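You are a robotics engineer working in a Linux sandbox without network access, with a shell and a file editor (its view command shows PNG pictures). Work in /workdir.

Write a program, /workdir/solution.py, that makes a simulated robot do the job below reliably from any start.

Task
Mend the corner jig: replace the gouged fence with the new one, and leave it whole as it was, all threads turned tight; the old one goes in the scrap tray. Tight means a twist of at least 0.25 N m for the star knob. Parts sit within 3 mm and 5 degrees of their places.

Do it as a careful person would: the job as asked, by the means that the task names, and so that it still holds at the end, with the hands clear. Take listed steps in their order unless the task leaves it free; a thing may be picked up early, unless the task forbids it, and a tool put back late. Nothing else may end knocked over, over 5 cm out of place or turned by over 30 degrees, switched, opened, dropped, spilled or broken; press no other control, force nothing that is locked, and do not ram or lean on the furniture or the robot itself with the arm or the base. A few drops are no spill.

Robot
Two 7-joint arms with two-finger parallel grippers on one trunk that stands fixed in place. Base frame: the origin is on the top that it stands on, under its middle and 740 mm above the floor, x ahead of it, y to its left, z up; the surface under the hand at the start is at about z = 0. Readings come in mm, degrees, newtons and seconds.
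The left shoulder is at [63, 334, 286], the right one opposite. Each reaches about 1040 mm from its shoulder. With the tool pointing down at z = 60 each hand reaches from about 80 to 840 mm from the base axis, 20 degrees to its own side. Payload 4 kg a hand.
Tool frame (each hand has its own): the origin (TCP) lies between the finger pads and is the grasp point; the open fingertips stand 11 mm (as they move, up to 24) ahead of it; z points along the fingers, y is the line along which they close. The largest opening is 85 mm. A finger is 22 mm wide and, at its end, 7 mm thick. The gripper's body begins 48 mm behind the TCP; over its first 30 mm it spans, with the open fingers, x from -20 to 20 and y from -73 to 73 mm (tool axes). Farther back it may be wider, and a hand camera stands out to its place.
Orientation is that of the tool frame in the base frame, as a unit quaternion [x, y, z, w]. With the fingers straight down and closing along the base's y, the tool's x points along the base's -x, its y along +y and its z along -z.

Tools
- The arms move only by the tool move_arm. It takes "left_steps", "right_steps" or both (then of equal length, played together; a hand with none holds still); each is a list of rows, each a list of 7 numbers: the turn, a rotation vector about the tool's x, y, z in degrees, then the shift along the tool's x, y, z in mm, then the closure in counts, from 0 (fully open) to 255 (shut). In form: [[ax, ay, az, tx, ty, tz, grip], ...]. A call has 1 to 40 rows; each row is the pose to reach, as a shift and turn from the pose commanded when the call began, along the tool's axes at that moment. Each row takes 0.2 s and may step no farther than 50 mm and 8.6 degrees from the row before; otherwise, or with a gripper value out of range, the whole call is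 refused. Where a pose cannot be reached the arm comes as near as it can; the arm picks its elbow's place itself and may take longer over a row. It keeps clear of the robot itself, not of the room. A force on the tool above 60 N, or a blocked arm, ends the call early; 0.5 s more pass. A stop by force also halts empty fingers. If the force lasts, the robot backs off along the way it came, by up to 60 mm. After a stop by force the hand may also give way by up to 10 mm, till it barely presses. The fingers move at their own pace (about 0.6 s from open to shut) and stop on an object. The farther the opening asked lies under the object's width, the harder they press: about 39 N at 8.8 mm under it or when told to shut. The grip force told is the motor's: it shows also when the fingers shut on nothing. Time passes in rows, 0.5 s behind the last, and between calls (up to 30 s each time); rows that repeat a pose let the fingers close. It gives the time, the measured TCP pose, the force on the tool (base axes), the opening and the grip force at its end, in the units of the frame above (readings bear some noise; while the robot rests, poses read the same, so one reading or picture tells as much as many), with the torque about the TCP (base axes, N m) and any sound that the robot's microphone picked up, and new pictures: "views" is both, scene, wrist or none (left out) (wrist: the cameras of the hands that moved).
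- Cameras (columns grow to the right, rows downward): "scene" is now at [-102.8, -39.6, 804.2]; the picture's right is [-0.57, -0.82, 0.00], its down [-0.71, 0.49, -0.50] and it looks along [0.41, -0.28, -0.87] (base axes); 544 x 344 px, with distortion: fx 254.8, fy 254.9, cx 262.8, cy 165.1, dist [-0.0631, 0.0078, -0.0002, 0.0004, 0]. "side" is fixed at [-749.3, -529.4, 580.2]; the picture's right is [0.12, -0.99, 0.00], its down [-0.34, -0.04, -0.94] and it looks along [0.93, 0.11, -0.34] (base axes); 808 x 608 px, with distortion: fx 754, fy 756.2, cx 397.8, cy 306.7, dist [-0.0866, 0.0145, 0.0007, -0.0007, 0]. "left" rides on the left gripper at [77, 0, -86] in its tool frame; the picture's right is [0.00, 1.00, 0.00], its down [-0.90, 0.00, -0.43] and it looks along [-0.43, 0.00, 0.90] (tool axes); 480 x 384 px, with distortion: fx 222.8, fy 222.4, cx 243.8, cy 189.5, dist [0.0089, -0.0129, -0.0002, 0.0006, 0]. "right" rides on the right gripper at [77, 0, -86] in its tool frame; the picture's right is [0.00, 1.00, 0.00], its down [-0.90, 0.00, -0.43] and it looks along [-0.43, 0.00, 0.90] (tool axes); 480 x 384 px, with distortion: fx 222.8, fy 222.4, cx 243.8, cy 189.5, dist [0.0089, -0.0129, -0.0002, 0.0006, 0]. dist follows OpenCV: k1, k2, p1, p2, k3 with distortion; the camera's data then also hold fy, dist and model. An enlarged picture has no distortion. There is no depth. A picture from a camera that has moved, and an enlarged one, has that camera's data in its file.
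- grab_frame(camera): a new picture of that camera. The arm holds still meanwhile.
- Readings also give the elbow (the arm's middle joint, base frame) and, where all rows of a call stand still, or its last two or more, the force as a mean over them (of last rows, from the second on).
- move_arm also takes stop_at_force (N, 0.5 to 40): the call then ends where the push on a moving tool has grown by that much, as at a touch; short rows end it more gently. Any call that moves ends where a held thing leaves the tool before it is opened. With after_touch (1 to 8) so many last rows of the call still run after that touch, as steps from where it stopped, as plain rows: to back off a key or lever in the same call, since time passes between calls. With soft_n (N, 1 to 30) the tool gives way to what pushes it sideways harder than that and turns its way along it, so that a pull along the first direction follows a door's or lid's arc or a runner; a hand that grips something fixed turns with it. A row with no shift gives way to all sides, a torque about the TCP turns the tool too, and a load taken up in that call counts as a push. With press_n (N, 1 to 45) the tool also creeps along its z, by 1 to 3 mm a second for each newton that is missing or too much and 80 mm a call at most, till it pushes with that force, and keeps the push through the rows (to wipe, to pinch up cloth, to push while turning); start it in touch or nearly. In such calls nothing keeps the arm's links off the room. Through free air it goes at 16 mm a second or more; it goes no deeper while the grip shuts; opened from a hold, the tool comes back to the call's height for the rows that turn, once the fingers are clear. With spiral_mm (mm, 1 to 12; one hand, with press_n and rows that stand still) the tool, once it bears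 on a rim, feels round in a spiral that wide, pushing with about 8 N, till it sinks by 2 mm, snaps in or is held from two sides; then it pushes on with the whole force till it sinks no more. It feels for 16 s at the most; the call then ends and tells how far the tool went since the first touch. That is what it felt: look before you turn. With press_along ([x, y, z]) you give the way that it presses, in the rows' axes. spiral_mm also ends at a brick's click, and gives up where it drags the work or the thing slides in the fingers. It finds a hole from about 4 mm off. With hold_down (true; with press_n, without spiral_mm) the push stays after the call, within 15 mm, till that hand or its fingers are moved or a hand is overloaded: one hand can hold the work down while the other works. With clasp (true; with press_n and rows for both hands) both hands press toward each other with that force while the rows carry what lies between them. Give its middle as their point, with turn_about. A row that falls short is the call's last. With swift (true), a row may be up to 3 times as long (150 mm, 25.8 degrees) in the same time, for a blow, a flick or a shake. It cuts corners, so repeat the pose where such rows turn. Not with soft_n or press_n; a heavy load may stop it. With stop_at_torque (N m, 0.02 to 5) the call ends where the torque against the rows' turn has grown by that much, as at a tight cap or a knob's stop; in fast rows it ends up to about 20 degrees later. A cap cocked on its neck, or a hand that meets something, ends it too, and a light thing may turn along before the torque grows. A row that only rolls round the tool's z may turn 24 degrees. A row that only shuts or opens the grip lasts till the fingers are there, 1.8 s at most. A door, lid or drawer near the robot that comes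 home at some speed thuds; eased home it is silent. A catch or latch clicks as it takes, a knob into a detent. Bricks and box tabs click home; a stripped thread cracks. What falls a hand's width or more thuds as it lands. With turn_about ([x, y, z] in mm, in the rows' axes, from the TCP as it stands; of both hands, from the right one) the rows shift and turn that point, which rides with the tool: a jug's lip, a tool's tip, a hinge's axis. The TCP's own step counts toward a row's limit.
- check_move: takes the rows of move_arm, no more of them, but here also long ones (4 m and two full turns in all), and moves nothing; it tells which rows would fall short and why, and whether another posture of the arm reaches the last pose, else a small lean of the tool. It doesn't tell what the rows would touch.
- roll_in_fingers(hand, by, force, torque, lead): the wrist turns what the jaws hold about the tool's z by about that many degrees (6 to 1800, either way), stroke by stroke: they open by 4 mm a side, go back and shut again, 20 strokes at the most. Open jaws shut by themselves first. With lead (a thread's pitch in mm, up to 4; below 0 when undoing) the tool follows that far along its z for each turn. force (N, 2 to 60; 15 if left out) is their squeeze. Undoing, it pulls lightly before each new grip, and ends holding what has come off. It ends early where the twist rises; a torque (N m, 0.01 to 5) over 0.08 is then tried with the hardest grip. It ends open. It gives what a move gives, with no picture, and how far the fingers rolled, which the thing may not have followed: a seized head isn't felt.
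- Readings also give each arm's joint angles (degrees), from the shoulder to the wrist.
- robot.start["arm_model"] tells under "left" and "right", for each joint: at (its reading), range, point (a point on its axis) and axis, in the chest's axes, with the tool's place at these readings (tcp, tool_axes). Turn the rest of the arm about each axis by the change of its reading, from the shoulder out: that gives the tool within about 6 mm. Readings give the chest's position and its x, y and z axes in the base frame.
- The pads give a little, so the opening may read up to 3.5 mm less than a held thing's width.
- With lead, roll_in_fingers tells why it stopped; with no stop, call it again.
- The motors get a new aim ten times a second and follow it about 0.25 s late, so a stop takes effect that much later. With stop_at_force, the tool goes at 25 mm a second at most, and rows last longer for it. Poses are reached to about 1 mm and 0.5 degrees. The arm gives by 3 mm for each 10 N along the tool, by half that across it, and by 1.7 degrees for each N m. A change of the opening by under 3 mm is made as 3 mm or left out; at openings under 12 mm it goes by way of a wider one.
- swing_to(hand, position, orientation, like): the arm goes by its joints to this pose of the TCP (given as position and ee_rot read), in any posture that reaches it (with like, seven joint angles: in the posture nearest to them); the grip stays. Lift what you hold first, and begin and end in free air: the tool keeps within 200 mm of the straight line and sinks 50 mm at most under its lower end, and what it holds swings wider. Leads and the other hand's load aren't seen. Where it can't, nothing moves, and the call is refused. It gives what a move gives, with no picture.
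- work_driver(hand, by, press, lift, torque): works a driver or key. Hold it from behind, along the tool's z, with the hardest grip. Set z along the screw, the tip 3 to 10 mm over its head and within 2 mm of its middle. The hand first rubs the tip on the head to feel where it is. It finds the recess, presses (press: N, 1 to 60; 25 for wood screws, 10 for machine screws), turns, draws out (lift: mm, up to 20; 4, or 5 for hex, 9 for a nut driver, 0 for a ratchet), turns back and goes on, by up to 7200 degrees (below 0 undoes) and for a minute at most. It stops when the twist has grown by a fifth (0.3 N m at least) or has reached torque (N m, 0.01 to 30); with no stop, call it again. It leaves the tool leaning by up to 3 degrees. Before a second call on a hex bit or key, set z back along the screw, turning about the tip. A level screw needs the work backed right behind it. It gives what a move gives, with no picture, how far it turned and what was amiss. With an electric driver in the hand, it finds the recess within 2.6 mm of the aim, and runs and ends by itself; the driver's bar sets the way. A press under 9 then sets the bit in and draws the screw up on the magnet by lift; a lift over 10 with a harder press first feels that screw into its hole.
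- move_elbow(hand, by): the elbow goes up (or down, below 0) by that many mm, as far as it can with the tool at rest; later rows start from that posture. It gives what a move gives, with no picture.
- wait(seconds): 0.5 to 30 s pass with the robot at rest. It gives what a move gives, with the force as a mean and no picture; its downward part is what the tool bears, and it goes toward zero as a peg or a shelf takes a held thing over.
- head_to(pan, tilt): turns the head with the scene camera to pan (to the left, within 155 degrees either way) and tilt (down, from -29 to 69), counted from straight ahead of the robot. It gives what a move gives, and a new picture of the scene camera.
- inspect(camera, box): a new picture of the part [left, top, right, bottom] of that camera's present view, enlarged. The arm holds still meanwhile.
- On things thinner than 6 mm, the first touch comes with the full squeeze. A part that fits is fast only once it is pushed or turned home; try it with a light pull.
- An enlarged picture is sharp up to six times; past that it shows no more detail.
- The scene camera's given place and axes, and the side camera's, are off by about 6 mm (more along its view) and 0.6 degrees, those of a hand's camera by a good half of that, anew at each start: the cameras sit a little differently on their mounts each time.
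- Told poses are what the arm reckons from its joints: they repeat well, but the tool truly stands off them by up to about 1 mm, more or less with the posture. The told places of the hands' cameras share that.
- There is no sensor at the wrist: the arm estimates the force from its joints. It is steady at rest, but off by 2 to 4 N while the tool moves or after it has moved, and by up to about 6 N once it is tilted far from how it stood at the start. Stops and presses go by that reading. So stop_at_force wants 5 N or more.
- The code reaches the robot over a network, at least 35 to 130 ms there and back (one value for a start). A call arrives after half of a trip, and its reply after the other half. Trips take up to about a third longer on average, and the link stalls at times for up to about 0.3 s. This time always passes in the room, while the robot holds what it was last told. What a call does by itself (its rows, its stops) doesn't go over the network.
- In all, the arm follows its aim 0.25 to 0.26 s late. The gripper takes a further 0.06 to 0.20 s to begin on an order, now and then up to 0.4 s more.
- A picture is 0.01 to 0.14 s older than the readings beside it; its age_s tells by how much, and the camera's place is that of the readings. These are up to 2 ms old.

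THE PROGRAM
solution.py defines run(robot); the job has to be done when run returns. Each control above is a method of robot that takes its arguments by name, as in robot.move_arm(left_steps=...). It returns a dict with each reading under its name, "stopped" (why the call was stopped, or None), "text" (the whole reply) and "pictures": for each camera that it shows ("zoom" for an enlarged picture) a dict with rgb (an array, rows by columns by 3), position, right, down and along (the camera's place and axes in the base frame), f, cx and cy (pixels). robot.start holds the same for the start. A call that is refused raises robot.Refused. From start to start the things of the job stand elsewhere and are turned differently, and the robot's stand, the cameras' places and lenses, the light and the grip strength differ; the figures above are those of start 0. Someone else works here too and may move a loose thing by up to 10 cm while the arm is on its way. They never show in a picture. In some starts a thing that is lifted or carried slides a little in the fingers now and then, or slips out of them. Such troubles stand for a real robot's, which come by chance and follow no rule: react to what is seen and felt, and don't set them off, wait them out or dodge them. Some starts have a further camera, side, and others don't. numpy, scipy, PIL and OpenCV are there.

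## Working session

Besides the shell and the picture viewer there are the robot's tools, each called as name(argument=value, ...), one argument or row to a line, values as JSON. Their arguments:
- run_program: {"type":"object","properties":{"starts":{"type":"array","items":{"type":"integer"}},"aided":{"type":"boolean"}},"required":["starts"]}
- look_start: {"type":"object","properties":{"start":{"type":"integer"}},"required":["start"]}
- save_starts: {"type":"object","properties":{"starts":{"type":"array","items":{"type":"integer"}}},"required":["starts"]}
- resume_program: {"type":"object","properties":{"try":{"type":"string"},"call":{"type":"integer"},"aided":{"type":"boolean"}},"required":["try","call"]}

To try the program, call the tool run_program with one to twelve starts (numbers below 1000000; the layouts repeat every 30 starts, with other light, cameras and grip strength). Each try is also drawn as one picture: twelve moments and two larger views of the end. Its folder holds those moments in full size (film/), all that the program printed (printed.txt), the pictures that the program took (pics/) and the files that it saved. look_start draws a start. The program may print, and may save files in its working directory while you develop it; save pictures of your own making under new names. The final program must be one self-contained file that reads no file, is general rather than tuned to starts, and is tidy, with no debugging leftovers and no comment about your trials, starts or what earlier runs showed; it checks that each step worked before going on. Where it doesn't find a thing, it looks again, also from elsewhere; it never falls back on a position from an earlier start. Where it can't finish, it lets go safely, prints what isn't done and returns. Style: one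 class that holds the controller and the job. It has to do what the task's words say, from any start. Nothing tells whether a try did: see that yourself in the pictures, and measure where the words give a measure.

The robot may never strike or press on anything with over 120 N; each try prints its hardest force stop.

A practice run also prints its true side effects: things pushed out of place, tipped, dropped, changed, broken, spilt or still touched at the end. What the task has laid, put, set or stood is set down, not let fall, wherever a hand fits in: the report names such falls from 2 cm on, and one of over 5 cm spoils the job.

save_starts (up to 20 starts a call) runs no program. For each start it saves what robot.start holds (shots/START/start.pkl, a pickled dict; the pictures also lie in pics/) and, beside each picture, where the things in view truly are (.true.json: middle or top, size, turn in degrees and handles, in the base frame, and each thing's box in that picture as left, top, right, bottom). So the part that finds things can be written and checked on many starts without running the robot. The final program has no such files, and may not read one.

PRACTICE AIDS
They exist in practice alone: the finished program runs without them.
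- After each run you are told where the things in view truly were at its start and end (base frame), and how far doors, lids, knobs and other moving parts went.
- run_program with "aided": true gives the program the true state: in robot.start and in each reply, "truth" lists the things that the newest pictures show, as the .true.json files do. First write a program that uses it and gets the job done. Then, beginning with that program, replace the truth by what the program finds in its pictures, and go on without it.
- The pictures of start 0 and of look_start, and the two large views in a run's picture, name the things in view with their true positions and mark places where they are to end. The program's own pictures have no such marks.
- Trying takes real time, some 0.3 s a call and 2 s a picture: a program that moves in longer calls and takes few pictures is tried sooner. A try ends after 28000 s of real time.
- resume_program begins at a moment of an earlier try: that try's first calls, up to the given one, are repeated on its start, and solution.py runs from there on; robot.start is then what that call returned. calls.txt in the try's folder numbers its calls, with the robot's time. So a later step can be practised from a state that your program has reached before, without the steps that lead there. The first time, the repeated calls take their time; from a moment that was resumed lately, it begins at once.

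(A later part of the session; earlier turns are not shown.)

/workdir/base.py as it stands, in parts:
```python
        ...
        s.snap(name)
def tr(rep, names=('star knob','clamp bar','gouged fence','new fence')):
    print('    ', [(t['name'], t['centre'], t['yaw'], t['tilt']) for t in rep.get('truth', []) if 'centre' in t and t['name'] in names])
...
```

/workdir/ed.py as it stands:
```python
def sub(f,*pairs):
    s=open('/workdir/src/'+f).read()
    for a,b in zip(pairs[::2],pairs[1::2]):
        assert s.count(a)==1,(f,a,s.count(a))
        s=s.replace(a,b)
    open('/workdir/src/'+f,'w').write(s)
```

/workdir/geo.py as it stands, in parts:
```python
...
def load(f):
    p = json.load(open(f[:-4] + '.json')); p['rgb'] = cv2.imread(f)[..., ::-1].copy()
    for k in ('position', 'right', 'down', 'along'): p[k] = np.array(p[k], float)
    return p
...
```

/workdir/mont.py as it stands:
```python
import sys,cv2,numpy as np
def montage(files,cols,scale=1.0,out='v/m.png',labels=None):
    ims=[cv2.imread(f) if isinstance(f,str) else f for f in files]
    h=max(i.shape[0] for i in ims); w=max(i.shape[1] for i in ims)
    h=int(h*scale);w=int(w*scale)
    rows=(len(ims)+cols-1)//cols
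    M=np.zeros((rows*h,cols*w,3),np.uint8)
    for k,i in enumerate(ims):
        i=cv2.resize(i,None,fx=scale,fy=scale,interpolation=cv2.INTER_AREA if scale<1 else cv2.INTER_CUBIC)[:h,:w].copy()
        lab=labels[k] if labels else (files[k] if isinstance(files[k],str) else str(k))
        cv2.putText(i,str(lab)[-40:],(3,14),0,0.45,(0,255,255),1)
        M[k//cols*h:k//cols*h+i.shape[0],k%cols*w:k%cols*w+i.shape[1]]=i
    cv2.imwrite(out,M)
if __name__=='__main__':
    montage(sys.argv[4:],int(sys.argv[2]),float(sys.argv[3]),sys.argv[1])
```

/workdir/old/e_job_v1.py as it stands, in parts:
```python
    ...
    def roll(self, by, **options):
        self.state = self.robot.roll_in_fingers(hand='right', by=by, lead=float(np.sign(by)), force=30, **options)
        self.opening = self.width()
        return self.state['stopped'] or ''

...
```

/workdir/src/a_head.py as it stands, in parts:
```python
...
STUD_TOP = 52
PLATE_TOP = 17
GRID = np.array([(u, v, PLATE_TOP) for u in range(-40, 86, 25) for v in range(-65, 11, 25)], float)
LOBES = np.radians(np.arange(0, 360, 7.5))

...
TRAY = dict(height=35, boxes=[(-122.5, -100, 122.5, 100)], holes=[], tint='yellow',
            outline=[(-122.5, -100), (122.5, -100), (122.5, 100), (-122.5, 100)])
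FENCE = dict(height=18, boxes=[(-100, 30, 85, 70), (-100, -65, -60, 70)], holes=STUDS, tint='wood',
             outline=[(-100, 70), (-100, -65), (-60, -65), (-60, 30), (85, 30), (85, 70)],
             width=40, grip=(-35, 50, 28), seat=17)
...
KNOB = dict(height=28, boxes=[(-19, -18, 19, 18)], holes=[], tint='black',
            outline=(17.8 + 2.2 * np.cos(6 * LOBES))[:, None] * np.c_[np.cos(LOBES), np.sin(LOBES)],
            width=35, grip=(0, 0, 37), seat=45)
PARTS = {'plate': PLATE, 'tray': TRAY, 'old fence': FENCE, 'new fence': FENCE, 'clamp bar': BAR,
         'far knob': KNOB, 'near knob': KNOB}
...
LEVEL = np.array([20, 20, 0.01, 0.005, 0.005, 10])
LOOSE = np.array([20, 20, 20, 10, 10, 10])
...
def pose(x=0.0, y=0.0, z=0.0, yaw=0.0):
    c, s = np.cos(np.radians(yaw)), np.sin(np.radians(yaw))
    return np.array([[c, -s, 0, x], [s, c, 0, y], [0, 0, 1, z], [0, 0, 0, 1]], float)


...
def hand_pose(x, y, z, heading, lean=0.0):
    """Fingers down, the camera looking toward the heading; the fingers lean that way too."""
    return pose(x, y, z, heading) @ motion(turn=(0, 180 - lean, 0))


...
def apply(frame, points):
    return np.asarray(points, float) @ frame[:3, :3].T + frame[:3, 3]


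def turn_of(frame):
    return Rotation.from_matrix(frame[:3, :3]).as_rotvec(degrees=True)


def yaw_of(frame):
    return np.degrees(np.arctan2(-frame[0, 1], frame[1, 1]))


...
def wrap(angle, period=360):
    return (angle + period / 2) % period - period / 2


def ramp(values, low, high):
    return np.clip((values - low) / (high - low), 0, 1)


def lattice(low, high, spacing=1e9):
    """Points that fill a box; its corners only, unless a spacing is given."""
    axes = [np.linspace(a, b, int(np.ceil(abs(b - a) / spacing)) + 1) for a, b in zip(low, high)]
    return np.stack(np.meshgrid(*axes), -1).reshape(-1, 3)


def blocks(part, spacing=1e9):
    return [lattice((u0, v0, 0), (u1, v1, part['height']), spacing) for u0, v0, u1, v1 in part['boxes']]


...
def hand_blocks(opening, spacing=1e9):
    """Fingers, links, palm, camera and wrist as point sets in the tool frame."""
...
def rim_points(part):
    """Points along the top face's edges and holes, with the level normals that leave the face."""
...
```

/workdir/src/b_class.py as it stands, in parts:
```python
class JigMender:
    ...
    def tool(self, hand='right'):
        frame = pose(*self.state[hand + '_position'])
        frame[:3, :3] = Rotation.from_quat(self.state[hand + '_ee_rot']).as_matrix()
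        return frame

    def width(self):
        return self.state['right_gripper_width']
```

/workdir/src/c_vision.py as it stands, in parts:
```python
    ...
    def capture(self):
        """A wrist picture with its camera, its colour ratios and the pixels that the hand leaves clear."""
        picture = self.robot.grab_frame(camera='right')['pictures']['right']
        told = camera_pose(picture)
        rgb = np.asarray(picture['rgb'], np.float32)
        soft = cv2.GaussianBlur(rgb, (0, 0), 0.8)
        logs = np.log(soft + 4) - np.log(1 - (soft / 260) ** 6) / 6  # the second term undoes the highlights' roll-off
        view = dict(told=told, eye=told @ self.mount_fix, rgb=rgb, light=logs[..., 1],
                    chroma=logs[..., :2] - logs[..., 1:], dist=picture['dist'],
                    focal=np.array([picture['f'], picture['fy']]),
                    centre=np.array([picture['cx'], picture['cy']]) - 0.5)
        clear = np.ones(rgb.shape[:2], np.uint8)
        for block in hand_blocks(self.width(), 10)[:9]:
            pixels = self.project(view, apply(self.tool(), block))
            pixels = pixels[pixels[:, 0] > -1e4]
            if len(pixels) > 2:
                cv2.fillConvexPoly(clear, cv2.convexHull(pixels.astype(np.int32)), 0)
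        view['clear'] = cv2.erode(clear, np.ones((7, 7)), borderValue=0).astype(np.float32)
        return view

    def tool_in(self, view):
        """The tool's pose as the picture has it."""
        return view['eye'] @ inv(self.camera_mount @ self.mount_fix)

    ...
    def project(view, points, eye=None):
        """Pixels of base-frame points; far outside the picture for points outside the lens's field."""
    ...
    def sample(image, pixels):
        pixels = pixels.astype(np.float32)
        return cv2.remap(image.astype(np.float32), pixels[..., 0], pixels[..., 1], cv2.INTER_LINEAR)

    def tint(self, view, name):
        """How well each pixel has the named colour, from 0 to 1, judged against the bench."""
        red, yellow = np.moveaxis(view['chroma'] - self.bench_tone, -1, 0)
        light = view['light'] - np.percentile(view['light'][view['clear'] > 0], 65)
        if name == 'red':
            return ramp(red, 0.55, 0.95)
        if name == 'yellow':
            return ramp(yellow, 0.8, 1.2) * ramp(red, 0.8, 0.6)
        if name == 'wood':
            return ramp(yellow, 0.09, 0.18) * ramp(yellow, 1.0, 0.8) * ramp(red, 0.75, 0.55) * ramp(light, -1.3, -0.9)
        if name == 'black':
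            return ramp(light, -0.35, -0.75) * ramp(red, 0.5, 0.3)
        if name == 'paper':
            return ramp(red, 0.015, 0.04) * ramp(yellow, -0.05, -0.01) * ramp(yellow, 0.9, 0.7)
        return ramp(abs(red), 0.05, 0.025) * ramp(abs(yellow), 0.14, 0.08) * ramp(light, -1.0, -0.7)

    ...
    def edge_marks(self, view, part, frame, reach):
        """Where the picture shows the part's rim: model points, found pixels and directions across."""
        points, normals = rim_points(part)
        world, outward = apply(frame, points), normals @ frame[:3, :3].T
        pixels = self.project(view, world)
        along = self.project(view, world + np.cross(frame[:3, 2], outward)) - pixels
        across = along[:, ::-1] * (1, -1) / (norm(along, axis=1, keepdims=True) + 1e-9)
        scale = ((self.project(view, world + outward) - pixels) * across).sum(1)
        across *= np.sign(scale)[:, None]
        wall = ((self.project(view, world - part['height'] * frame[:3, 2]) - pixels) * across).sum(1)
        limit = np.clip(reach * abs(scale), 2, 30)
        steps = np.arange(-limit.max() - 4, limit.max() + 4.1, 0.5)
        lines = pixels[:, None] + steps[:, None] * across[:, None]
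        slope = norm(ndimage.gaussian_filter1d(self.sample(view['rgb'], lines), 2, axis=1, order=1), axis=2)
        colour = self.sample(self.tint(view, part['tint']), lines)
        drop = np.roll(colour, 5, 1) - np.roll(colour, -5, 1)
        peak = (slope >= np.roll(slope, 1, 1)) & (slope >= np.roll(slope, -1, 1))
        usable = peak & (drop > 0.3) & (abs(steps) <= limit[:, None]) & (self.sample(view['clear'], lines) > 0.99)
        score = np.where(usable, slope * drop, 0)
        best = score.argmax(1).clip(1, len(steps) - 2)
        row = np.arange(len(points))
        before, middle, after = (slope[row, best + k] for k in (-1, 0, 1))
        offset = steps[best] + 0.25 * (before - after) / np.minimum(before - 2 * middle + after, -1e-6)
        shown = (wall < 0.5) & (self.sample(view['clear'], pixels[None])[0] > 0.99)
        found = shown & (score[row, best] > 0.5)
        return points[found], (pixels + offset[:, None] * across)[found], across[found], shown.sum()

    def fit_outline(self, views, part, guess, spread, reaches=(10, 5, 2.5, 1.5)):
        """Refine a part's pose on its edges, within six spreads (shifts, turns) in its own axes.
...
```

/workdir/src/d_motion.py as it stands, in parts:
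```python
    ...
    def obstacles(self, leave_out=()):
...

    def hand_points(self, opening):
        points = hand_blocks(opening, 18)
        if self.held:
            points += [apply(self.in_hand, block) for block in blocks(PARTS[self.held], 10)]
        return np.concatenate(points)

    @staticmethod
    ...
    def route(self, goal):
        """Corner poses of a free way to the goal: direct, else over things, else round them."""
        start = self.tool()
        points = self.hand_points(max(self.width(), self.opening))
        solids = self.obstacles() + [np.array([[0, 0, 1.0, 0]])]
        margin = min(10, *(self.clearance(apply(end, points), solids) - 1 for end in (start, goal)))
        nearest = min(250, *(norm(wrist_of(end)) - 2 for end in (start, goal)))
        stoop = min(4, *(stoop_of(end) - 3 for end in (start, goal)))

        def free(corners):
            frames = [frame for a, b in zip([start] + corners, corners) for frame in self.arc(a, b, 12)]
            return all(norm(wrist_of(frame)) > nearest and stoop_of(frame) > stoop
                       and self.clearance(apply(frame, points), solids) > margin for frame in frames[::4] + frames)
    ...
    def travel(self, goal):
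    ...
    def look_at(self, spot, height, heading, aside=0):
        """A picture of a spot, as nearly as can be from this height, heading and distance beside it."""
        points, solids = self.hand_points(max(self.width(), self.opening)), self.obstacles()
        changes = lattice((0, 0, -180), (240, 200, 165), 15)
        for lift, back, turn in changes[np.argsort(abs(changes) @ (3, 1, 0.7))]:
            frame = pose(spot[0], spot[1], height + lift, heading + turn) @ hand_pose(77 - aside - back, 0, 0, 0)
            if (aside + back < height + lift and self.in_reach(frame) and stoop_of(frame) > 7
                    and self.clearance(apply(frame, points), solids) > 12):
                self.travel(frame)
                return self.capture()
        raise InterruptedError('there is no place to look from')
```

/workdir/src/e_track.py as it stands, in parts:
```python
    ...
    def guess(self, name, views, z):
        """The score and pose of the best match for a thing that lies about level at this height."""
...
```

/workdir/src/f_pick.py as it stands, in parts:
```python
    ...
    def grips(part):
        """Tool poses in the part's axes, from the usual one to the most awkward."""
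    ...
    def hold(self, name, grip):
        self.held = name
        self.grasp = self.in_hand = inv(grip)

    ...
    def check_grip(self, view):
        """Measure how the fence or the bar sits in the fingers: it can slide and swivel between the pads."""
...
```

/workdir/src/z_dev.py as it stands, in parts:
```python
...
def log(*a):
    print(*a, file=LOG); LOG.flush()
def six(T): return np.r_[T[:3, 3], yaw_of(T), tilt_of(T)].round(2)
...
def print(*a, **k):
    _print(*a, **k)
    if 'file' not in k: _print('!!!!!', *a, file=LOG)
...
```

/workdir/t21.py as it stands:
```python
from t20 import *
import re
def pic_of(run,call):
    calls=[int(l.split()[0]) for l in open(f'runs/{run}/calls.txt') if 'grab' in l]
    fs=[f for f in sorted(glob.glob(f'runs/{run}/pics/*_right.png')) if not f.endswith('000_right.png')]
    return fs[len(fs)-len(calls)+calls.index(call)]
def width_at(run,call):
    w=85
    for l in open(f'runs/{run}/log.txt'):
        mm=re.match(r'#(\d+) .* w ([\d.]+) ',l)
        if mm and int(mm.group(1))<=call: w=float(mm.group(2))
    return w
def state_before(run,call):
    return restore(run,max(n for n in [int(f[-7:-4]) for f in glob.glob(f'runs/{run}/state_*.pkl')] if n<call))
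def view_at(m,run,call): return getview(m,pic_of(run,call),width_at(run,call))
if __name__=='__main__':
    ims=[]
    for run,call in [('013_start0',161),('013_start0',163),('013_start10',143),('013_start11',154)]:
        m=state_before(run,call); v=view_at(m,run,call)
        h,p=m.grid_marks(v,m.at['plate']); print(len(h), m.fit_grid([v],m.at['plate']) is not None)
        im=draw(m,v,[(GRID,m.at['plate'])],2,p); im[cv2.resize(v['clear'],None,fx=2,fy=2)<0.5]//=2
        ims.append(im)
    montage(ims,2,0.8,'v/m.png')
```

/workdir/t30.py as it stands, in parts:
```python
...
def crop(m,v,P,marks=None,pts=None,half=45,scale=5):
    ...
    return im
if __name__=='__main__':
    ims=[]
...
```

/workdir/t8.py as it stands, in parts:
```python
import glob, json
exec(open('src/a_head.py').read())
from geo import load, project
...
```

View /workdir/v/m.png

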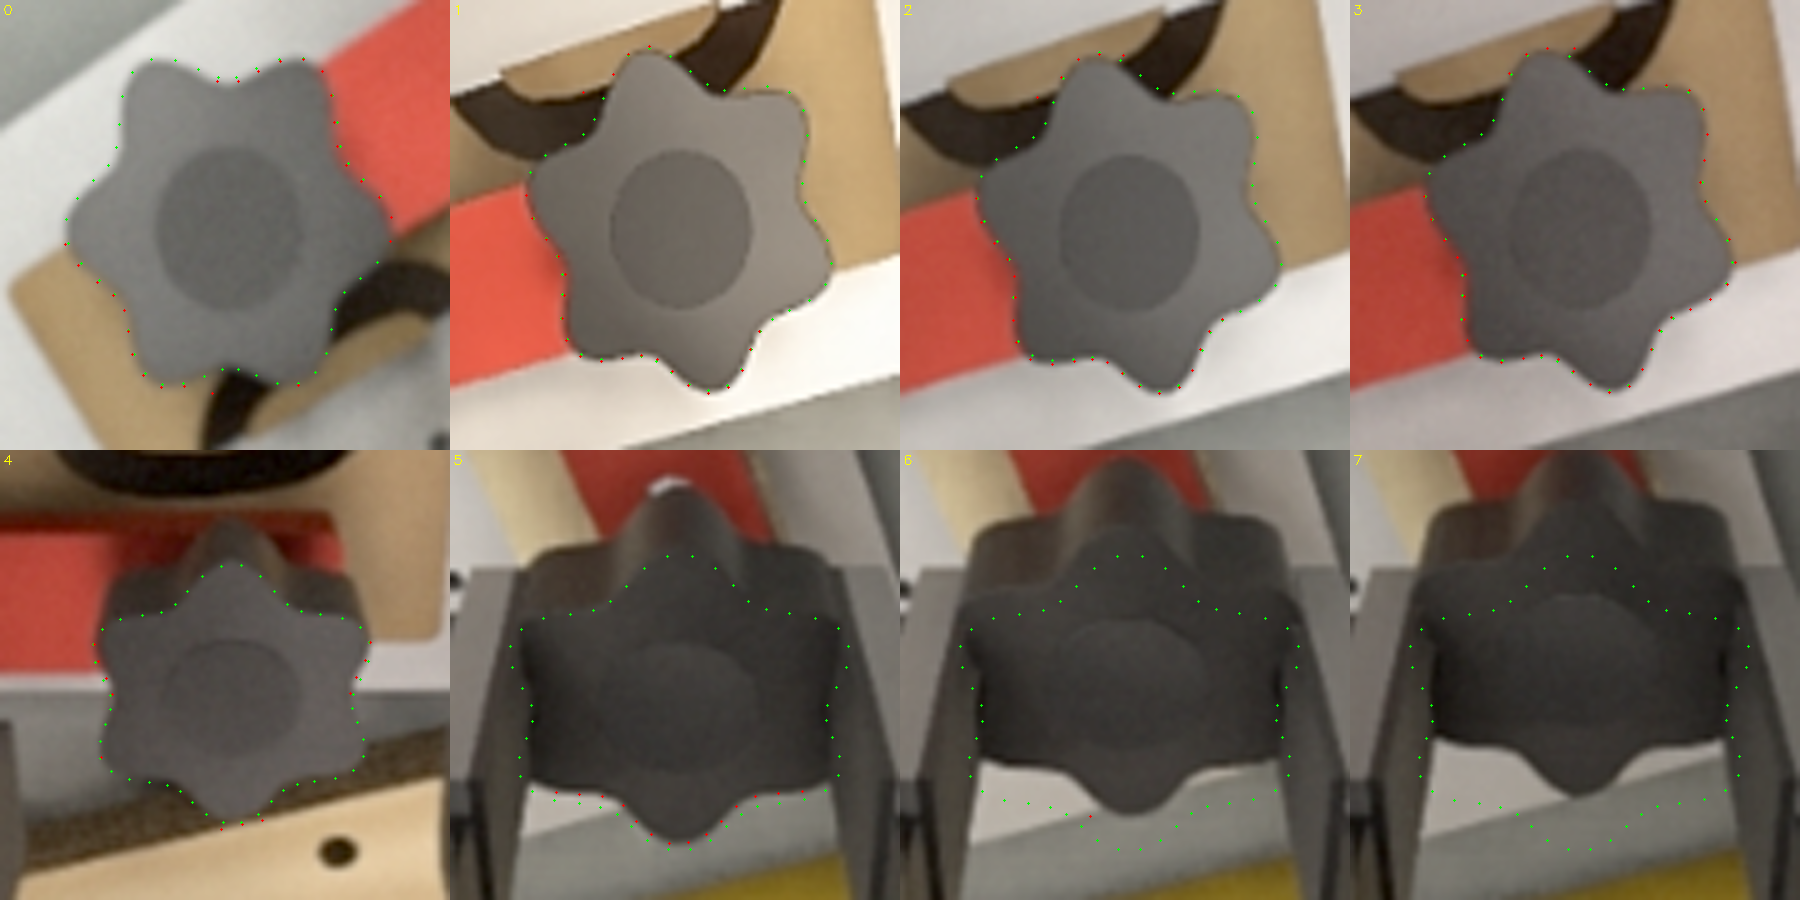

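```bash
cd /workdir && python - <<'EOF'
from ed import sub
sub('c_vision.py',
"""        points, normals = rim_points(part)
        world, outward""",
"""        points, normals = rim_points(part)
        if part is KNOB:  # its sides look like its top, so its outline is taken: the upper or the lower rim
            sight = apply(inv(frame), view['eye'][:3, 3]) - points
            points[((sight * normals).sum(1) > 0) == (sight[:, 2] > 0), 2] = STAR_UNDERSIDE
        world, outward""",
"""        drop = np.roll(colour, 5, 1) - np.roll(colour, -5, 1)
""",
"""        drop = np.roll(colour, 5, 1) - np.roll(colour, -5, 1)
        if part is KNOB:  # it is glossy, and may look lighter than what lies behind it
            drop, wall = np.maximum(drop, 0.31), 0 * wall
""")
sub('a_head.py', "PLATE_TOP = 17\n", "PLATE_TOP = 17\nSTAR_UNDERSIDE = 15\n")
EOF
cat > t31.py <<'EOF'
from t30 import *
def knob_views(pattern):
    for d in sorted(glob.glob(pattern)):
        run=d[5:]; truth=None; n=0; seen=set()
        for l in open(d+'/log.txt'):
            mm=re.match(r'#(\d+)',l)
            if mm: n=int(mm.group(1))
            if 'TRUTH star knob' in l: truth=eval(l.split('star knob')[1])
            mm=re.match(r'\s+confirm (far knob|near knob) centre \[(.*?)\] .* share (.*)',l)
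            if mm and truth and n not in seen:
                c=np.array(mm.group(2).split(),float); t=min(truth,key=lambda t:norm(np.array(t[:3])-c))
                if norm(np.array(t[:3])-c)<8: seen.add(n); yield run,n,mm.group(1),t,float(mm.group(3))
if __name__=='__main__':
    rng=np.random.default_rng(0); ims=[]; R=[]
    for run,n,name,t,old in knob_views('runs/017_start*'):
        m=state_before(run,n); v=view_at(m,run,n); m.held=None
        T=pose(t[0]+rng.normal()*1,t[1]+rng.normal()*1,t[2]-14,rng.uniform(0,60))
        def fit(T): return max((m.fit_outline([v],KNOB,T@pose(yaw=a),LEVEL,(5,2.5,1.5)) for a in (0,15,30,45)),key=lambda f:f[1])
        f,s=fit(T)
        fs=[fit(pose(*rng.normal(size=2)*40)@T) for _ in range(3)]
        fs=[x[1] for x in fs if norm(x[0][:2,3]-f[:2,3])>4]
        R.append((s,old,max(fs,default=0)))
        print(run,n,name,'err',(f[:2,3]-t[:2]).round(1),round(wrap(yaw_of(f)-t[3],60),1),f'share {s:.2f} old {old:.2f} false',np.round(fs,2))
        if s<0.75: 
            pts,px,ac,sh=m.edge_marks(v,KNOB,f,1.5); ims.append(crop(m,v,apply(f,(0,0,22)),px,m.project(v,apply(f,pts)),scale=4))
    if ims: montage(ims[:10],5,1,'v/m.png')
EOF
time python t31.py
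```

```text
017_start0 23 far knob err [ 0.6 -0.2] -0.0 share 0.96 old 0.79 false [0.38 0.21 0.27]
017_start0 26 far knob err [ 1.2 -0.1] -0.6 share 0.85 old 0.86 false [0.35 0.36 0.27]
017_start0 130 near knob err [-0.  -0.2] -0.0 share 1.00 old 0.77 false [0.27 0.34 0.27]
017_start0 133 near knob err [ 1.2 -0.2] 0.4 share 0.90 old 1.00 false [0.23 0.36 0.3 ]
017_start1 23 far knob err [0.2 0.9] -0.2 share 0.94 old 0.69 false [0.36 0.   0.3 ]
017_start1 26 far knob err [1.2 1.2] 0.1 share 0.85 old 0.86 false [0.25 0.26 0.41]
017_start1 138 near knob err [ 0.2 -0. ] 0.3 share 0.96 old 0.50 false [0.27 0.25 0.  ]
017_start13 24 far knob err [-0.2  0.2] -0.0 share 0.94 old 0.81 false [0.33 0.   0.19]
017_start13 27 far knob err [ 0.3 -0. ] 0.3 share 0.92 old 0.96 false [0.4  0.19 0.23]
017_start13 133 near knob err [-0.5  0.3] 0.0 share 0.98 old 0.50 false [0.19 0.15 0.23]
017_start13 139 near knob err [0.1 0.7] -0.4 share 0.85 old 0.95 false [0.21 0.23 0.33]
017_start13 142 near knob err [-0.1  0.2] -0.1 share 0.96 old 0.56 false [0.27 0.25 0.1 ]
017_start13 145 near knob err [0.3 0.3] -0.6 share 0.94 old 1.00 false [0.42 0.26]
017_start13 370 near knob err [0.5 0. ] -0.0 share 0.96 old 0.81 false [0.35 0.31 0.28]
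017_start13 373 near knob err [ 0.3 -0.4] 0.0 share 0.88 old 0.86 false [0.42 0.27 0.34]
017_start13 450 far knob err [0.1 0.8] 0.4 share 1.00 old 0.90 false [0.19 0.   0.13]
017_start13 453 far knob err [1.  0.3] 0.2 share 0.83 old 0.89 false [0.38 0.   0.1 ]
017_start13 576 far knob err [-0.8  0.2] -0.6 share 0.94 old 0.94 false [0.33 0.38 0.27]
017_start4 23 far knob err [ 0.1 -0.1] -0.1 share 0.98 old 0.85 false [0.25 0.   0.23]
017_start4 26 far knob err [0.9 0.3] -0.2 share 0.83 old 0.82 false [0.44 0.23 0.15]
017_start4 130 near knob err [-0.  -0.1] 0.1 share 0.98 old 0.77 false [0.19 0.23 0.17]
017_start4 133 near knob err [0.8 0.4] 0.4 share 0.88 old 1.00 false [0.   0.35 0.41]
017_start6 23 far knob err [-0.4 -0. ] 0.0 share 1.00 old 0.81 false [0.5  0.48 0.44]
017_start6 26 far knob err [ 0.6 -0.4] -0.4 share 0.96 old 0.89 false [0.21 0.33 0.27]
017_start6 131 near knob err [-0.1 -0.4] 0.1 share 0.98 old 0.75 false [0.38 0.   0.35]
017_start6 134 near knob err [ 0.3 -0.2] 0.4 share 0.92 old 1.00 false [0.35 0.34 0.25]
017_start7 24 far knob err [0.2 0.3] 0.4 share 0.94 old 0.77 false [0.15 0.1  0.15]
017_start7 27 far knob err [ 0.4 -0.4] -0.3 share 0.94 old 0.93 false [0.45 0.4  0.17]
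017_start7 135 near knob err [-0.3 -0.1] 0.2 share 0.96 old 0.48 false [0.2  0.21 0.23]
017_start7 141 near knob err [0.5 0.2] 0.1 share 0.94 old 0.98 false [0.23 0.56 0.35]
017_start7 144 near knob err [-0.5  0.1] 0.2 share 0.96 old 0.48 false [0.13 0.16 0.23]
017_start7 150 near knob err [0.4 0.3] -0.4 share 0.90 old 0.95 false [0.42 0.4  0.  ]
017_start7 153 near knob err [-0.2 -0.2] 0.5 share 0.96 old 0.73 false [0.25 0.02 0.29]
017_start7 156 near knob err [ 0.2 -0.5] 0.5 share 0.94 old 1.00 false [0.23 0.29 0.29]
017_start8 24 far knob err [0.8 0.3] -0.1 share 0.98 old 0.83 false [0.27 0.23 0.27]
017_start8 27 far knob err [1.6 0.7] -0.1 share 0.77 old 0.86 false [0.5  0.4  0.44]
017_start8 131 near knob err [0.7 0.7] 0.8 share 0.96 old 0.79 false [0.25 0.34 0.29]
017_start8 134 near knob err [0.6 0.1] 0.2 share 0.85 old 0.33 false [0.35 0.35 0.21]
017_start8 140 near knob err [0.9 0.4] -0.2 share 0.85 old 0.93 false [0.42 0.21 0.56]
017_start8 143 near knob err [0.4 0.4] 0.7 share 0.96 old 0.81 false [0.   0.38 0.33]
017_start8 146 near knob err [ 0.7 -0.2] 0.2 share 0.92 old 0.37 false [0.19 0.38 0.21]
017_start8 152 near knob err [1.  0.3] -0.0 share 0.88 old 0.91 false [0.33 0.4  0.17]
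017_start8 155 near knob err [0.4 0.4] 0.3 share 0.98 old 0.79 false [0.29 0.03 0.33]
017_start8 158 near knob err [ 0.7 -0.1] -0.1 share 0.90 old 0.33 false [0.18 0.45 0.28]
017_start8 164 near knob err [1.1 0.5] -0.5 share 0.83 old 0.91 false [0.17 0.35 0.33]
017_start8 167 near knob err [0.8 0.3] 0.4 share 0.98 old 0.81 false [0.15 0.44]
017_start8 170 near knob err [ 0.7 -0.1] 0.4 share 0.88 old 0.37 false [0.36 0.46 0.31]
017_start8 176 near knob err [1.  0.4] -0.3 share 0.85 old 0.95 false [0.35 0.25 0.46]
017_start8 179 near knob err [0.4 0.6] 0.5 share 0.98 old 0.77 false [0.31 0.33 0.27]
017_start8 182 near knob err [ 0.8 -0. ] -0.0 share 0.90 old 0.37 false [0.33 0.19 0.29]
017_start8 188 near knob err [0.8 0.6] -0.1 share 0.83 old 0.90 false [0.31 0.5  0.21]
017_start8 191 near knob err [0.3 0.1] 0.5 share 0.98 old 0.81 false [0.17 0.02 0.15]
017_start8 194 near knob err [1.3 0.7] 1.1 share 0.88 old 0.85 false [0.22 0.07 0.4 ]
017_start9 23 far knob err [-0.4  0.2] 0.1 share 0.92 old 0.73 false [0.29 0.25 0.  ]
017_start9 26 far knob err [0.5 0.3] -1.1 share 0.85 old 0.93 false [0.32 0.23 0.3 ]
017_start9 139 near knob err [-1.  0.] 0.3 share 0.98 old 0.54 false [0.23 0.4  0.45]
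017_start9 142 near knob err [0.1 0.5] 2.4 share 0.83 old 0.82 false [0.35 0.34 0.31]
real	0m42.910s
user	0m42.784s
sys	0m0.205s
```

```bash
cd /workdir && cat > t32.py <<'EOF'
from t30 import *
def truth_at(run,call,key):
    out=None;n=0
    for l in open(f'runs/{run}/log.txt'):
        mm=re.match(r'#(\d+)',l)
        if mm: n=int(mm.group(1))
        if n>call: break
        if 'TRUTH '+key in l: out=eval(l.split(key)[1])
    return out
def from_truth(part,t):
    b=np.concatenate(blocks(part)); return pose(*t[:3],t[3])@pose(*(-(b.min(0)+b.max(0))/2))
if __name__=='__main__':
  for run,call in [('017_start0',272),('017_start0',270),('017_start4',270),('017_start6',269),('017_start8',332),('017_start9',284),('017_start7',313),('017_start13',578)]:
    m=state_before(run,call); v=view_at(m,run,call); m.held=None
    F=from_truth(FENCE,truth_at(run,call,'gouged fence')[0]); Tr=from_truth(TRAY,truth_at(run,call+8,'scrap tray')[0])
    def vals(P):
        px=m.project(v,P); ok=m.sample(v['clear'],px[None])[0]>.99
        c=m.sample(v['chroma'],px[None])[0][ok]-m.bench_tone; return np.percentile(c[:,0],[10,50,90]).round(2),np.percentile(c[:,1],[10,50,90]).round(2)
    P=np.r_[lattice((-95,35,18),(80,65,18),5),lattice((-95,-60,18),(-65,60,18),5)]
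    print(run,'wood',*vals(apply(F,P)),'floor',*vals(apply(F,lattice((0,-60,0),(80,0,0),5))),'rim',*vals(apply(Tr,rim_points(TRAY)[0]*(.975,.97,1))), end=' ')
    for half in [(122.5,100),(121.5,99),(121,98.5)]:
        a,b=half; TR=dict(TRAY,outline=[(-a,-b),(a,-b),(a,b),(-a,b)])
        f,s=m.fit_outline([v],TR,Tr,LOOSE); print(f'z{f[2,3]:.1f} s{s:.2f}',end=' ')
    print()
EOF
python t32.py; python - <<'EOF'
import json
d=json.load(open('/workdir/shots/0/pics/000_scene.true.json'))
print(json.dumps(d)[:1800])
EOF
```

```text
017_start0 wood [0.23 0.25 0.29] [0.32 0.37 0.43] floor [0.25 0.26 0.27] [0.94 0.98 1.04] rim [0.23 0.27 0.3 ] [0.87 1.21 1.59] z-3.4 s1.00 z-1.4 s1.00 z-0.3 s0.99 
017_start0 wood [0.23 0.26 0.3 ] [0.33 0.38 0.45] floor [0.24 0.25 0.26] [0.84 0.91 0.97] rim [0.21 0.26 0.34] [0.67 0.9  2.  ] z-3.4 s0.99 z-1.2 s0.99 z-0.1 s0.99 
017_start4 wood [0.23 0.26 0.29] [0.32 0.37 0.42] floor [0.25 0.26 0.27] [0.93 0.97 1.02] rim [0.23 0.26 0.28] [0.77 1.12 1.46] z-3.8 s0.99 z-1.7 s0.99 z-0.6 s0.99 
017_start6 wood [0.22 0.25 0.28] [0.32 0.36 0.41] floor [0.23 0.24 0.25] [0.91 0.95 1.  ] rim [0.24 0.26 0.27] [1.01 1.24 1.55] z-3.5 s0.99 z-1.3 s0.99 z-0.2 s1.00 
017_start8 wood [0.23 0.26 0.29] [0.33 0.37 0.44] floor [0.25 0.25 0.26] [0.92 0.96 1.03] rim [0.17 0.27 0.29] [0.46 1.22 1.69] z-3.4 s1.00 z-1.3 s1.00 z-0.2 s0.99 
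017_start9 wood [0.22 0.25 0.28] [0.32 0.35 0.41] floor [0.24 0.25 0.26] [0.89 0.95 1.01] rim [0.21 0.25 0.27] [0.65 1.1  1.41] z-4.3 s0.99 z-2.2 s0.99 z-1.1 s0.99 
017_start7 wood [0.22 0.24 0.28] [0.33 0.37 0.43] floor [0.23 0.24 0.25] [0.91 0.95 1.02] rim [0.21 0.24 0.26] [0.82 1.01 1.65] z-3.8 s1.00 z-1.6 s1.00 z-0.6 s1.00 
017_start13 wood [0.23 0.26 0.29] [0.33 0.37 0.43] floor [0.24 0.24 0.25] [0.79 0.87 0.94] rim [0.22 0.26 0.28] [0.78 1.05 1.47] z-4.6 s0.99 z-2.0 s0.99 z-0.6 s0.95 
{"time_s": 0.0, "things": [{"name": "new fence", "centre": [188.0, -196.0, 9.0], "size": [185.0, 135.0, 18.0], "yaw": 3.0, "tilt": 0, "foot_top_z": [0.0, 18.0], "box": [220, 184, 285, 234]}, {"name": "clamp bar", "centre": [356.0, -367.0, 40.0], "size": [162.0, 117.0, 10.0], "yaw": -45.0, "tilt": 0, "foot_top_z": [35.0, 45.0], "box": [245, 121, 278, 159]}, {"name": "star knob", "centre": [434.0, -379.0, 59.0], "size": [40.0, 35.0, 28.0], "yaw": -45.0, "tilt": 0, "foot_top_z": [45.0, 73.0], "box": [250, 112, 260, 123]}, {"name": "star knob", "centre": [278.0, -347.0, 59.0], "size": [40.0, 35.0, 28.0], "yaw": -45.0, "tilt": 0, "foot_top_z": [45.0, 73.0], "box": [267, 145, 279, 156]}, {"name": "gouged fence", "centre": [358.0, -381.0, 26.0], "size": [185.0, 135.0, 18.0], "yaw": -45.0, "tilt": 0, "foot_top_z": [17.0, 35.0], "box": [245, 116, 283, 161]}, {"name": "scrap tray", "top": [573.0, -572.0, 4.0], "size": [236.0, 192.0], "yaw": -45.0}, {"name": "jig plate", "centre": [361.0, -388.0, 26.0], "size": [240.0, 170.0, 52.0], "yaw": -45.0, "tilt": 0, "foot_top_z": [0.0, 52.0], "box": [240, 111, 294, 169]}, {"name": "scrap tray", "centre": [573.0, -572.0, 18.0], "size": [245.0, 200.0, 35.0], "yaw": -45.0, "tilt": 0, "foot_top_z": [0.0, 35.0], "box": [246, 63, 294, 111]}, {"name": "jig leaflet",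 "centre": [641.0, -261.0, 133.0], "size": [420.0, 193.0, 265.0], "yaw": -29.0, "tilt": 0, "foot_top_z": [0.0, 265.0], "box": [167, 21, 230, 154]}]}
```

```bash
cd /workdir && cat > t33.py <<'EOF'
from t32 import *
import collections
for d in sorted(glob.glob('runs/017_start*')):
    run=d[5:]; n=0; out=[]
    for l in open(d+'/log.txt'):
        mm=re.match(r'#(\d+)',l)
        if mm: n=int(mm.group(1))
        mm=re.match(r'\s+(confirm|grip) (old fence|new fence) centre \[(.*?)\] \[(.*?)\] share ([\d.]+)',l)
        if mm and float(mm.group(5))>0.6 and n>10:
            m=state_before(run,n); v=view_at(m,run,n)
            F=from_truth(FENCE,[*map(float,mm.group(3).split()),float(mm.group(4).split()[0])])
            P=np.r_[lattice((-95,45,18),(80,65,18),5),lattice((-95,-60,18),(-75,60,18),5)]
            px=m.project(v,apply(F,P)); ok=m.sample(v['clear'],px[None])[0]>.99
            c=m.sample(v['chroma'],px[None])[0][ok]-m.bench_tone
            out.append((mm.group(2)[0],np.percentile(c[:,1],[10,50,90]).round(2).tolist()))
    print(run,out[:2],out[-3:])
EOF
python t33.py
```

```text
017_start0 [('o', [0.33, 0.36, 0.41]), ('o', [0.33, 0.37, 0.42])] [('o', [0.33, 0.36, 0.41]), ('o', [0.33, 0.37, 0.42]), ('o', [0.32, 0.38, 0.45])]
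017_start1 [] []
017_start13 [('o', [0.33, 0.36, 0.39]), ('o', [0.33, 0.37, 0.4])] [('n', [0.25, 0.27, 0.3]), ('n', [0.24, 0.27, 0.3]), ('n', [0.24, 0.27, 0.3])]
017_start4 [('o', [0.33, 0.37, 0.41]), ('o', [0.34, 0.38, 0.43])] [('o', [0.33, 0.37, 0.41]), ('o', [0.34, 0.38, 0.43]), ('o', [0.34, 0.39, 0.44])]
017_start6 [('o', [0.33, 0.36, 0.42]), ('o', [0.33, 0.36, 0.42])] [('o', [0.33, 0.36, 0.42]), ('o', [0.33, 0.36, 0.42]), ('o', [0.31, 0.36, 0.44])]
017_start7 [('o', [0.34, 0.37, 0.4]), ('o', [0.34, 0.38, 0.41])] [('o', [0.34, 0.37, 0.4]), ('o', [0.34, 0.38, 0.41]), ('o', [0.34, 0.38, 0.44])]
017_start8 [('o', [0.34, 0.38, 0.42]), ('o', [0.34, 0.38, 0.41])] [('o', [0.34, 0.38, 0.42]), ('o', [0.34, 0.38, 0.41]), ('o', [0.34, 0.39, 0.45])]
017_start9 [('o', [0.33, 0.35, 0.4]), ('o', [0.33, 0.36, 0.41])] [('o', [0.33, 0.35, 0.4]), ('o', [0.33, 0.36, 0.41]), ('o', [0.31, 0.35, 0.42])]
```

```bash
cd /workdir && python - <<'EOF'
from ed import sub
sub('a_head.py',
"outline=[(-122.5, -100), (122.5, -100), (122.5, 100), (-122.5, 100)])",
"outline=[(-121, -98.5), (121, -98.5), (121, 98.5), (-121, 98.5)])")
sub('c_vision.py',
"""        view = dict(told=told, eye=told @ self.mount_fix, rgb=rgb, light=logs[..., 1],
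                    chroma=logs[..., :2] - logs[..., 1:], dist=picture['dist'],
                    focal=np.array([picture['f'], picture['fy']]),
                    centre=np.array([picture['cx'], picture['cy']]) - 0.5)
        clear = np.ones(rgb.shape[:2], np.uint8)
        for block in hand_blocks(self.width(), 10)[:9]:
            pixels = self.project(view, apply(self.tool(), block))
            pixels = pixels[pixels[:, 0] > -1e4]
            if len(pixels) > 2:
                cv2.fillConvexPoly(clear, cv2.convexHull(pixels.astype(np.int32)), 0)
        view['clear'] = cv2.erode(clear, np.ones((7, 7)), borderValue=0).astype(np.float32)
        return view
""",
"""        view = dict(told=told, eye=told @ self.mount_fix, rgb=rgb, light=logs[..., 1],
                    chroma=logs[..., :2] - logs[..., 1:], dist=picture['dist'],
                    focal=np.array([picture['f'], picture['fy']]),
                    centre=np.array([picture['cx'], picture['cy']]) - 0.5, clear=1)
        return self.covered(view, hand_blocks(self.width(), 10)[:9])

    def covered(self, view, shapes):
        \"\"\"The view without the pixels behind these point sets, which ride with the tool.\"\"\"
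        clear = np.ones(view['light'].shape, np.uint8)
        for points in shapes:
            pixels = self.project(view, apply(self.tool(), points))
            pixels = pixels[pixels[:, 0] > -1e4]
            if len(pixels) > 2:
                cv2.fillConvexPoly(clear, cv2.convexHull(pixels.astype(np.int32)), 0)
        return dict(view, clear=view['clear'] * cv2.erode(clear, np.ones((7, 7)), borderValue=0).astype(np.float32))
""",
"return ramp(yellow, 0.8, 1.2) * ramp(red, 0.8, 0.6)", "return ramp(yellow, 0.55, 0.8) * ramp(red, 0.8, 0.6)",
"ramp(yellow, 1.0, 0.8) * ramp(red, 0.75, 0.55)", "ramp(yellow, 0.75, 0.55) * ramp(red, 0.75, 0.55)")
sub('d_motion.py',
"""    def hand_points(self, opening):
        points = hand_blocks(opening, 18)
        if self.held:
            points += [apply(self.in_hand, block) for block in blocks(PARTS[self.held], 10)]
        return np.concatenate(points)
""",
"""    def load_blocks(self):
        return [apply(self.in_hand, block) for block in blocks(PARTS[self.held], 10)] if self.held else []

    def hand_points(self):
        return np.concatenate(hand_blocks(max(self.width(), self.opening), 18) + self.load_blocks())
""",
"        points = self.hand_points(max(self.width(), self.opening))\n        solids = self.obstacles() + [np.array([[0, 0, 1.0, 0]])]",
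"        points, solids = self.hand_points(), self.obstacles() + [np.array([[0, 0, 1.0, 0]])]",
"points, solids = self.hand_points(max(self.width(), self.opening)), self.obstacles()", "points, solids = self.hand_points(), self.obstacles()",
"""                self.travel(frame)
                return self.capture()""",
"""                self.travel(frame)
                return self.covered(self.capture(), self.load_blocks())""")
EOF
cat > t34.py <<'EOF'
from t32 import *
for run,call in [('017_start0',266),('017_start4',264),('017_start6',263),('017_start8',326),('017_start9',278),('017_start7',307)]:
    m=state_before(run,call); v=view_at(m,run,call); m.hold('old fence',m.grips(FENCE)[0]); m.check_grip(v)
    v=m.covered(v,m.load_blocks()); t=truth_at(run,call+12,'scrap tray')[0]; T=from_truth(TRAY,t)
    f,s=m.fit_outline([v],TRAY,T,LEVEL); print(run,six(inv(T)@f),round(s,2),m.edge_marks(v,TRAY,f,1.5)[3],'moved:',[round(m.fit_outline([v],TRAY,T@pose(*d),LEVEL)[1],2) for d in [(40,0,0,5),(0,40,0,0),(0,-30,0,0),(-30,30,0,10),(20,-50,0,-10)]])
for run,call in [('017_start0',272),('017_start0',270),('017_start4',270),('017_start6',269),('017_start8',332),('017_start9',284),('017_start7',313),('017_start13',578)]:
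    m=state_before(run,call); v=view_at(m,run,call); m.held=None
    F=from_truth(FENCE,truth_at(run,call,'gouged fence')[0]); Tr=from_truth(TRAY,truth_at(run,call+8,'scrap tray')[0])
    print(run,[(six(inv(T)@f),round(s,2)) for P,T in((FENCE,F),(TRAY,Tr)) for f,s in [m.fit_outline([v],P,T,LEVEL)]], round(m.guess('tray',[v],0)[0],2))
# knob in hand
for d in sorted(glob.glob('runs/017_start*')):
    run=d[5:]; w=0
    for l in open(d+'/log.txt'):
        mm=re.match(r'#(\d+) .* w ([\d.]+) ',l)
        if mm: w=float(mm.group(2))
        mm=re.match(r'#(\d+) grab',l)
        if mm and 33<w<36:
            n=int(mm.group(1)); m=state_before(run,n); v=view_at(m,run,n); m.hold('far knob',hand_pose(0,0,37,0)); tool=m.tool_in(v)
            ok=m.check_grip(v)
            f,s=m.fit_outline([v],KNOB,tool@m.grasp,np.array([8,.5,.01,.01,.01,.01]),(8,5,2.5,1.5))
            print(run,n,ok,six(m.in_hand@inv(m.grasp)),six(inv(tool@m.grasp)@f)[:2],round(s,2))
EOF
python t34.py
```

```text
017_start0 [ 2.44 -0.19 -0.    0.04  0.  ] 0.97 76 moved: [np.float64(1.0), np.float64(0.01), np.float64(0.0), np.float64(0.0), np.float64(0.0)]
017_start4 [ 2.12  1.43 -0.   -0.2   0.  ] 0.98 84 moved: [np.float64(1.0), np.float64(0.01), np.float64(0.0), np.float64(0.0), np.float64(0.0)]
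017_start6 [-0.74  0.82 -0.   -0.16  0.  ] 0.72 89 moved: [np.float64(0.69), np.float64(0.06), np.float64(0.0), np.float64(0.06), np.float64(0.0)]
017_start8 [-1.46  1.74 -0.   -0.32  0.  ] 0.68 81 moved: [np.float64(0.67), np.float64(0.01), np.float64(0.0), np.float64(0.0), np.float64(0.0)]
017_start9 [-2.7   1.64 -0.    0.11  0.  ] 0.91 77 moved: [np.float64(0.92), np.float64(0.06), np.float64(0.0), np.float64(0.05), np.float64(0.0)]
017_start7 [-1.18  1.2  -0.   -0.    0.  ] 0.77 83 moved: [np.float64(0.85), np.float64(0.02), np.float64(0.0), np.float64(0.02), np.float64(0.0)]
017_start0 [(array([-0.05, -0.43,  0.  , -0.39,  0.  ]), np.float64(0.87)), (array([ 1.54,  0.05, -0.  ,  0.03,  0.  ]), np.float64(0.88))] 0.66
017_start0 [(array([ 0.04, -0.26,  0.  , -0.32,  0.  ]), np.float64(0.84)), (array([ 1.73, -0.16, -0.  ,  0.03,  0.  ]), np.float64(0.82))] 0.6
017_start4 [(array([-0.54, -0.02,  0.  ,  0.3 ,  0.  ]), np.float64(0.89)), (array([ 0.93,  1.25, -0.  , -0.07,  0.  ]), np.float64(0.91))] 0.68
017_start6 [(array([-0.75, -0.86,  0.  ,  0.4 ,  0.  ]), np.float64(0.87)), (array([ 1.28,  0.92, -0.  , -0.02,  0.  ]), np.float64(0.98))] 0.66
017_start8 [(array([ 0.37,  1.67,  0.  , -0.48,  0.  ]), np.float64(0.92)), (array([ 1.29,  2.79, -0.  , -0.04,  0.  ]), np.float64(0.98))] 0.65
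017_start9 [(array([-0.67, -0.29,  0.  , -0.06,  0.  ]), np.float64(0.9)), (array([ 0.48,  1.51, -0.  ,  0.14,  0.  ]), np.float64(0.85))] 0.63
017_start7 [(array([ 0.99, -0.11,  0.  , -0.21,  0.  ]), np.float64(0.91)), (array([ 1.24,  1.37, -0.  ,  0.12,  0.  ]), np.float64(0.91))] 0.66
017_start13 [(array([-0.33, -0.09,  0.  , -0.1 ,  0.  ]), np.float64(0.79)), (array([ 0.91,  2.05, -0.  , -0.15,  0.  ]), np.float64(0.9))] 0.6
017_start0 123 True [-0.28  0.35  0.65 -0.01  3.15] [0.81 0.35] 1.0
017_start0 232 True [-0.55  0.33  0.68 -0.02  1.93] [0.67 0.33] 1.0
017_start1 131 True [-0.5   0.31  1.36 -0.    2.74] [0.36 0.31] 1.0
017_start13 126 True [ 0.3  -0.08  0.6   0.02  2.48] [ 0.06 -0.08] 1.0
017_start13 248 True [-0.52 -0.1  -0.81  0.05  3.15] [ 2.11 -0.07] 0.96
017_start13 379 True [ 0.05 -0.13  1.63  0.    2.62] [-0.39 -0.13] 1.0
017_start13 459 True [-0.35 -0.06  1.76 -0.    2.39] [-0.18 -0.11] 1.0
017_start13 468 True [ 2.85 -0.12  1.67 -0.07  0.34] [-3.88 -0.12] 1.0
017_start13 479 True [ 3.41 -0.1   4.35 -0.    0.19] [-5.49  0.01] 0.55
017_start13 490 True [ 3.43 -0.08  4.34  0.01  0.47] [-5.46 -0.05] 0.52
017_start13 499 True [ 3.46 -0.1   4.26 -0.    0.45] [-5.46 -0.07] 0.52
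017_start4 123 True [-0.42  0.24  1.47  0.02  3.15] [0.29 0.25] 1.0
017_start4 230 True [ 0.23  0.24  0.77 -0.    2.62] [0.03 0.25] 1.0
017_start6 124 True [ 0.48  0.15  0.49 -0.04  2.42] [-0.07  0.14] 1.0
017_start6 231 True [-0.31  0.15  1.09  0.    3.15] [0.53 0.14] 0.93
017_start7 128 True [ 0.95  0.38  2.47 -0.    2.26] [-1.9   0.18] 0.93
017_start7 256 True [-0.05  0.39 -0.63 -0.02  2.77] [1.39 0.34] 0.89
017_start8 124 True [-0.24 -0.05  1.03  0.    3.11] [ 0.49 -0.05] 1.0
017_start8 291 True [-1.56 -0.08 -0.16  0.01  1.09] [ 2.02 -0.08] 1.0
017_start9 132 True [ 0.66 -0.19  1.78 -0.04  2.5 ] [-1.21 -0.16] 1.0
017_start9 245 True [-0.81 -0.15  1.18 -0.02  3.1 ] [ 0.92 -0.15] 0.96
```

```bash
cd /workdir && cat > t35.py <<'EOF'
from t32 import *
import off
V=[]
for d in sorted(glob.glob('runs/017_start*')):
    run=d[5:]; w=0
    for l in open(d+'/log.txt'):
        mm=re.match(r'#(\d+) .* w ([\d.]+) ',l)
        if mm: w=float(mm.group(2))
        mm=re.match(r'#(\d+) grab',l)
        if mm and 33<w<36:
            n=int(mm.group(1)); m=state_before(run,n); v=view_at(m,run,n); m.hold('far knob',hand_pose(0,0,37,0))
            t=min(truth_at(run,n,'star knob'),key=lambda t:norm(m.tool()[:2,3]-t[:2]))
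            V.append((run,n,m,v,apply(inv(m.tool()@m.grasp),t[:3])-(0,0,14)))
for su in (14,15,16,17):
    off.STAR_UNDERSIDE=su; R=[]
    for run,n,m,v,t in V:
        m.check_grip(v); s=inv(m.grasp)@m.in_hand; R.append([s[0,3],s[2,3],turn_of(s)[1],t[0],t[2]])
    R=np.array(R); print(su,np.median(R,0),np.std(R[:,0]-R[:,3]))
    if su==16: print(R.T)
EOF
python t35.py
```

```text
14 [ 2.94 -2.14 -2.81  0.06  0.97] 0.5980268750283232
15 [ 1.79 -1.12 -2.5   0.06  0.97] 0.593933573355585
16 [ 0.67 -0.13 -2.5   0.06  0.97] 0.5402083841740999
[[ 1.15  0.67  1.17  0.17  1.54  0.5   0.7  -3.78 -4.13 -4.   -3.85  1.24  0.5   0.1   1.3  -0.34  0.97  1.08  1.19 -0.21  1.74]
 [ 0.47  0.4  -0.26  0.54  1.85 -0.48 -0.59 -0.5  -3.39 -3.36 -3.4  -0.27  0.22  0.55  0.   -1.53  1.56  0.15  1.21 -0.65 -0.13]
 [-2.96 -1.82 -2.71 -2.39 -3.23 -2.5  -2.18 -0.25 -0.37 -0.62 -0.87 -3.03 -2.86 -2.58 -3.17 -2.47 -2.85 -2.91 -1.12 -2.36 -3.02]
 [-0.21  0.06  0.79  0.3   0.62  0.08  0.51 -3.92 -3.88 -3.53 -3.61  0.61 -0.48 -0.49  0.89 -0.32 -0.24  0.29  0.12  0.05  0.54]
 [ 1.69  1.03  0.97  0.97  1.77  0.09 -1.14  0.4  -3.55 -4.28 -4.18  0.57  0.75  1.35  0.98 -1.24  2.62  1.16  1.95  0.19  1.81]]
17 [-0.19  0.86 -2.59  0.06  0.97] 0.4989170810570214
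```

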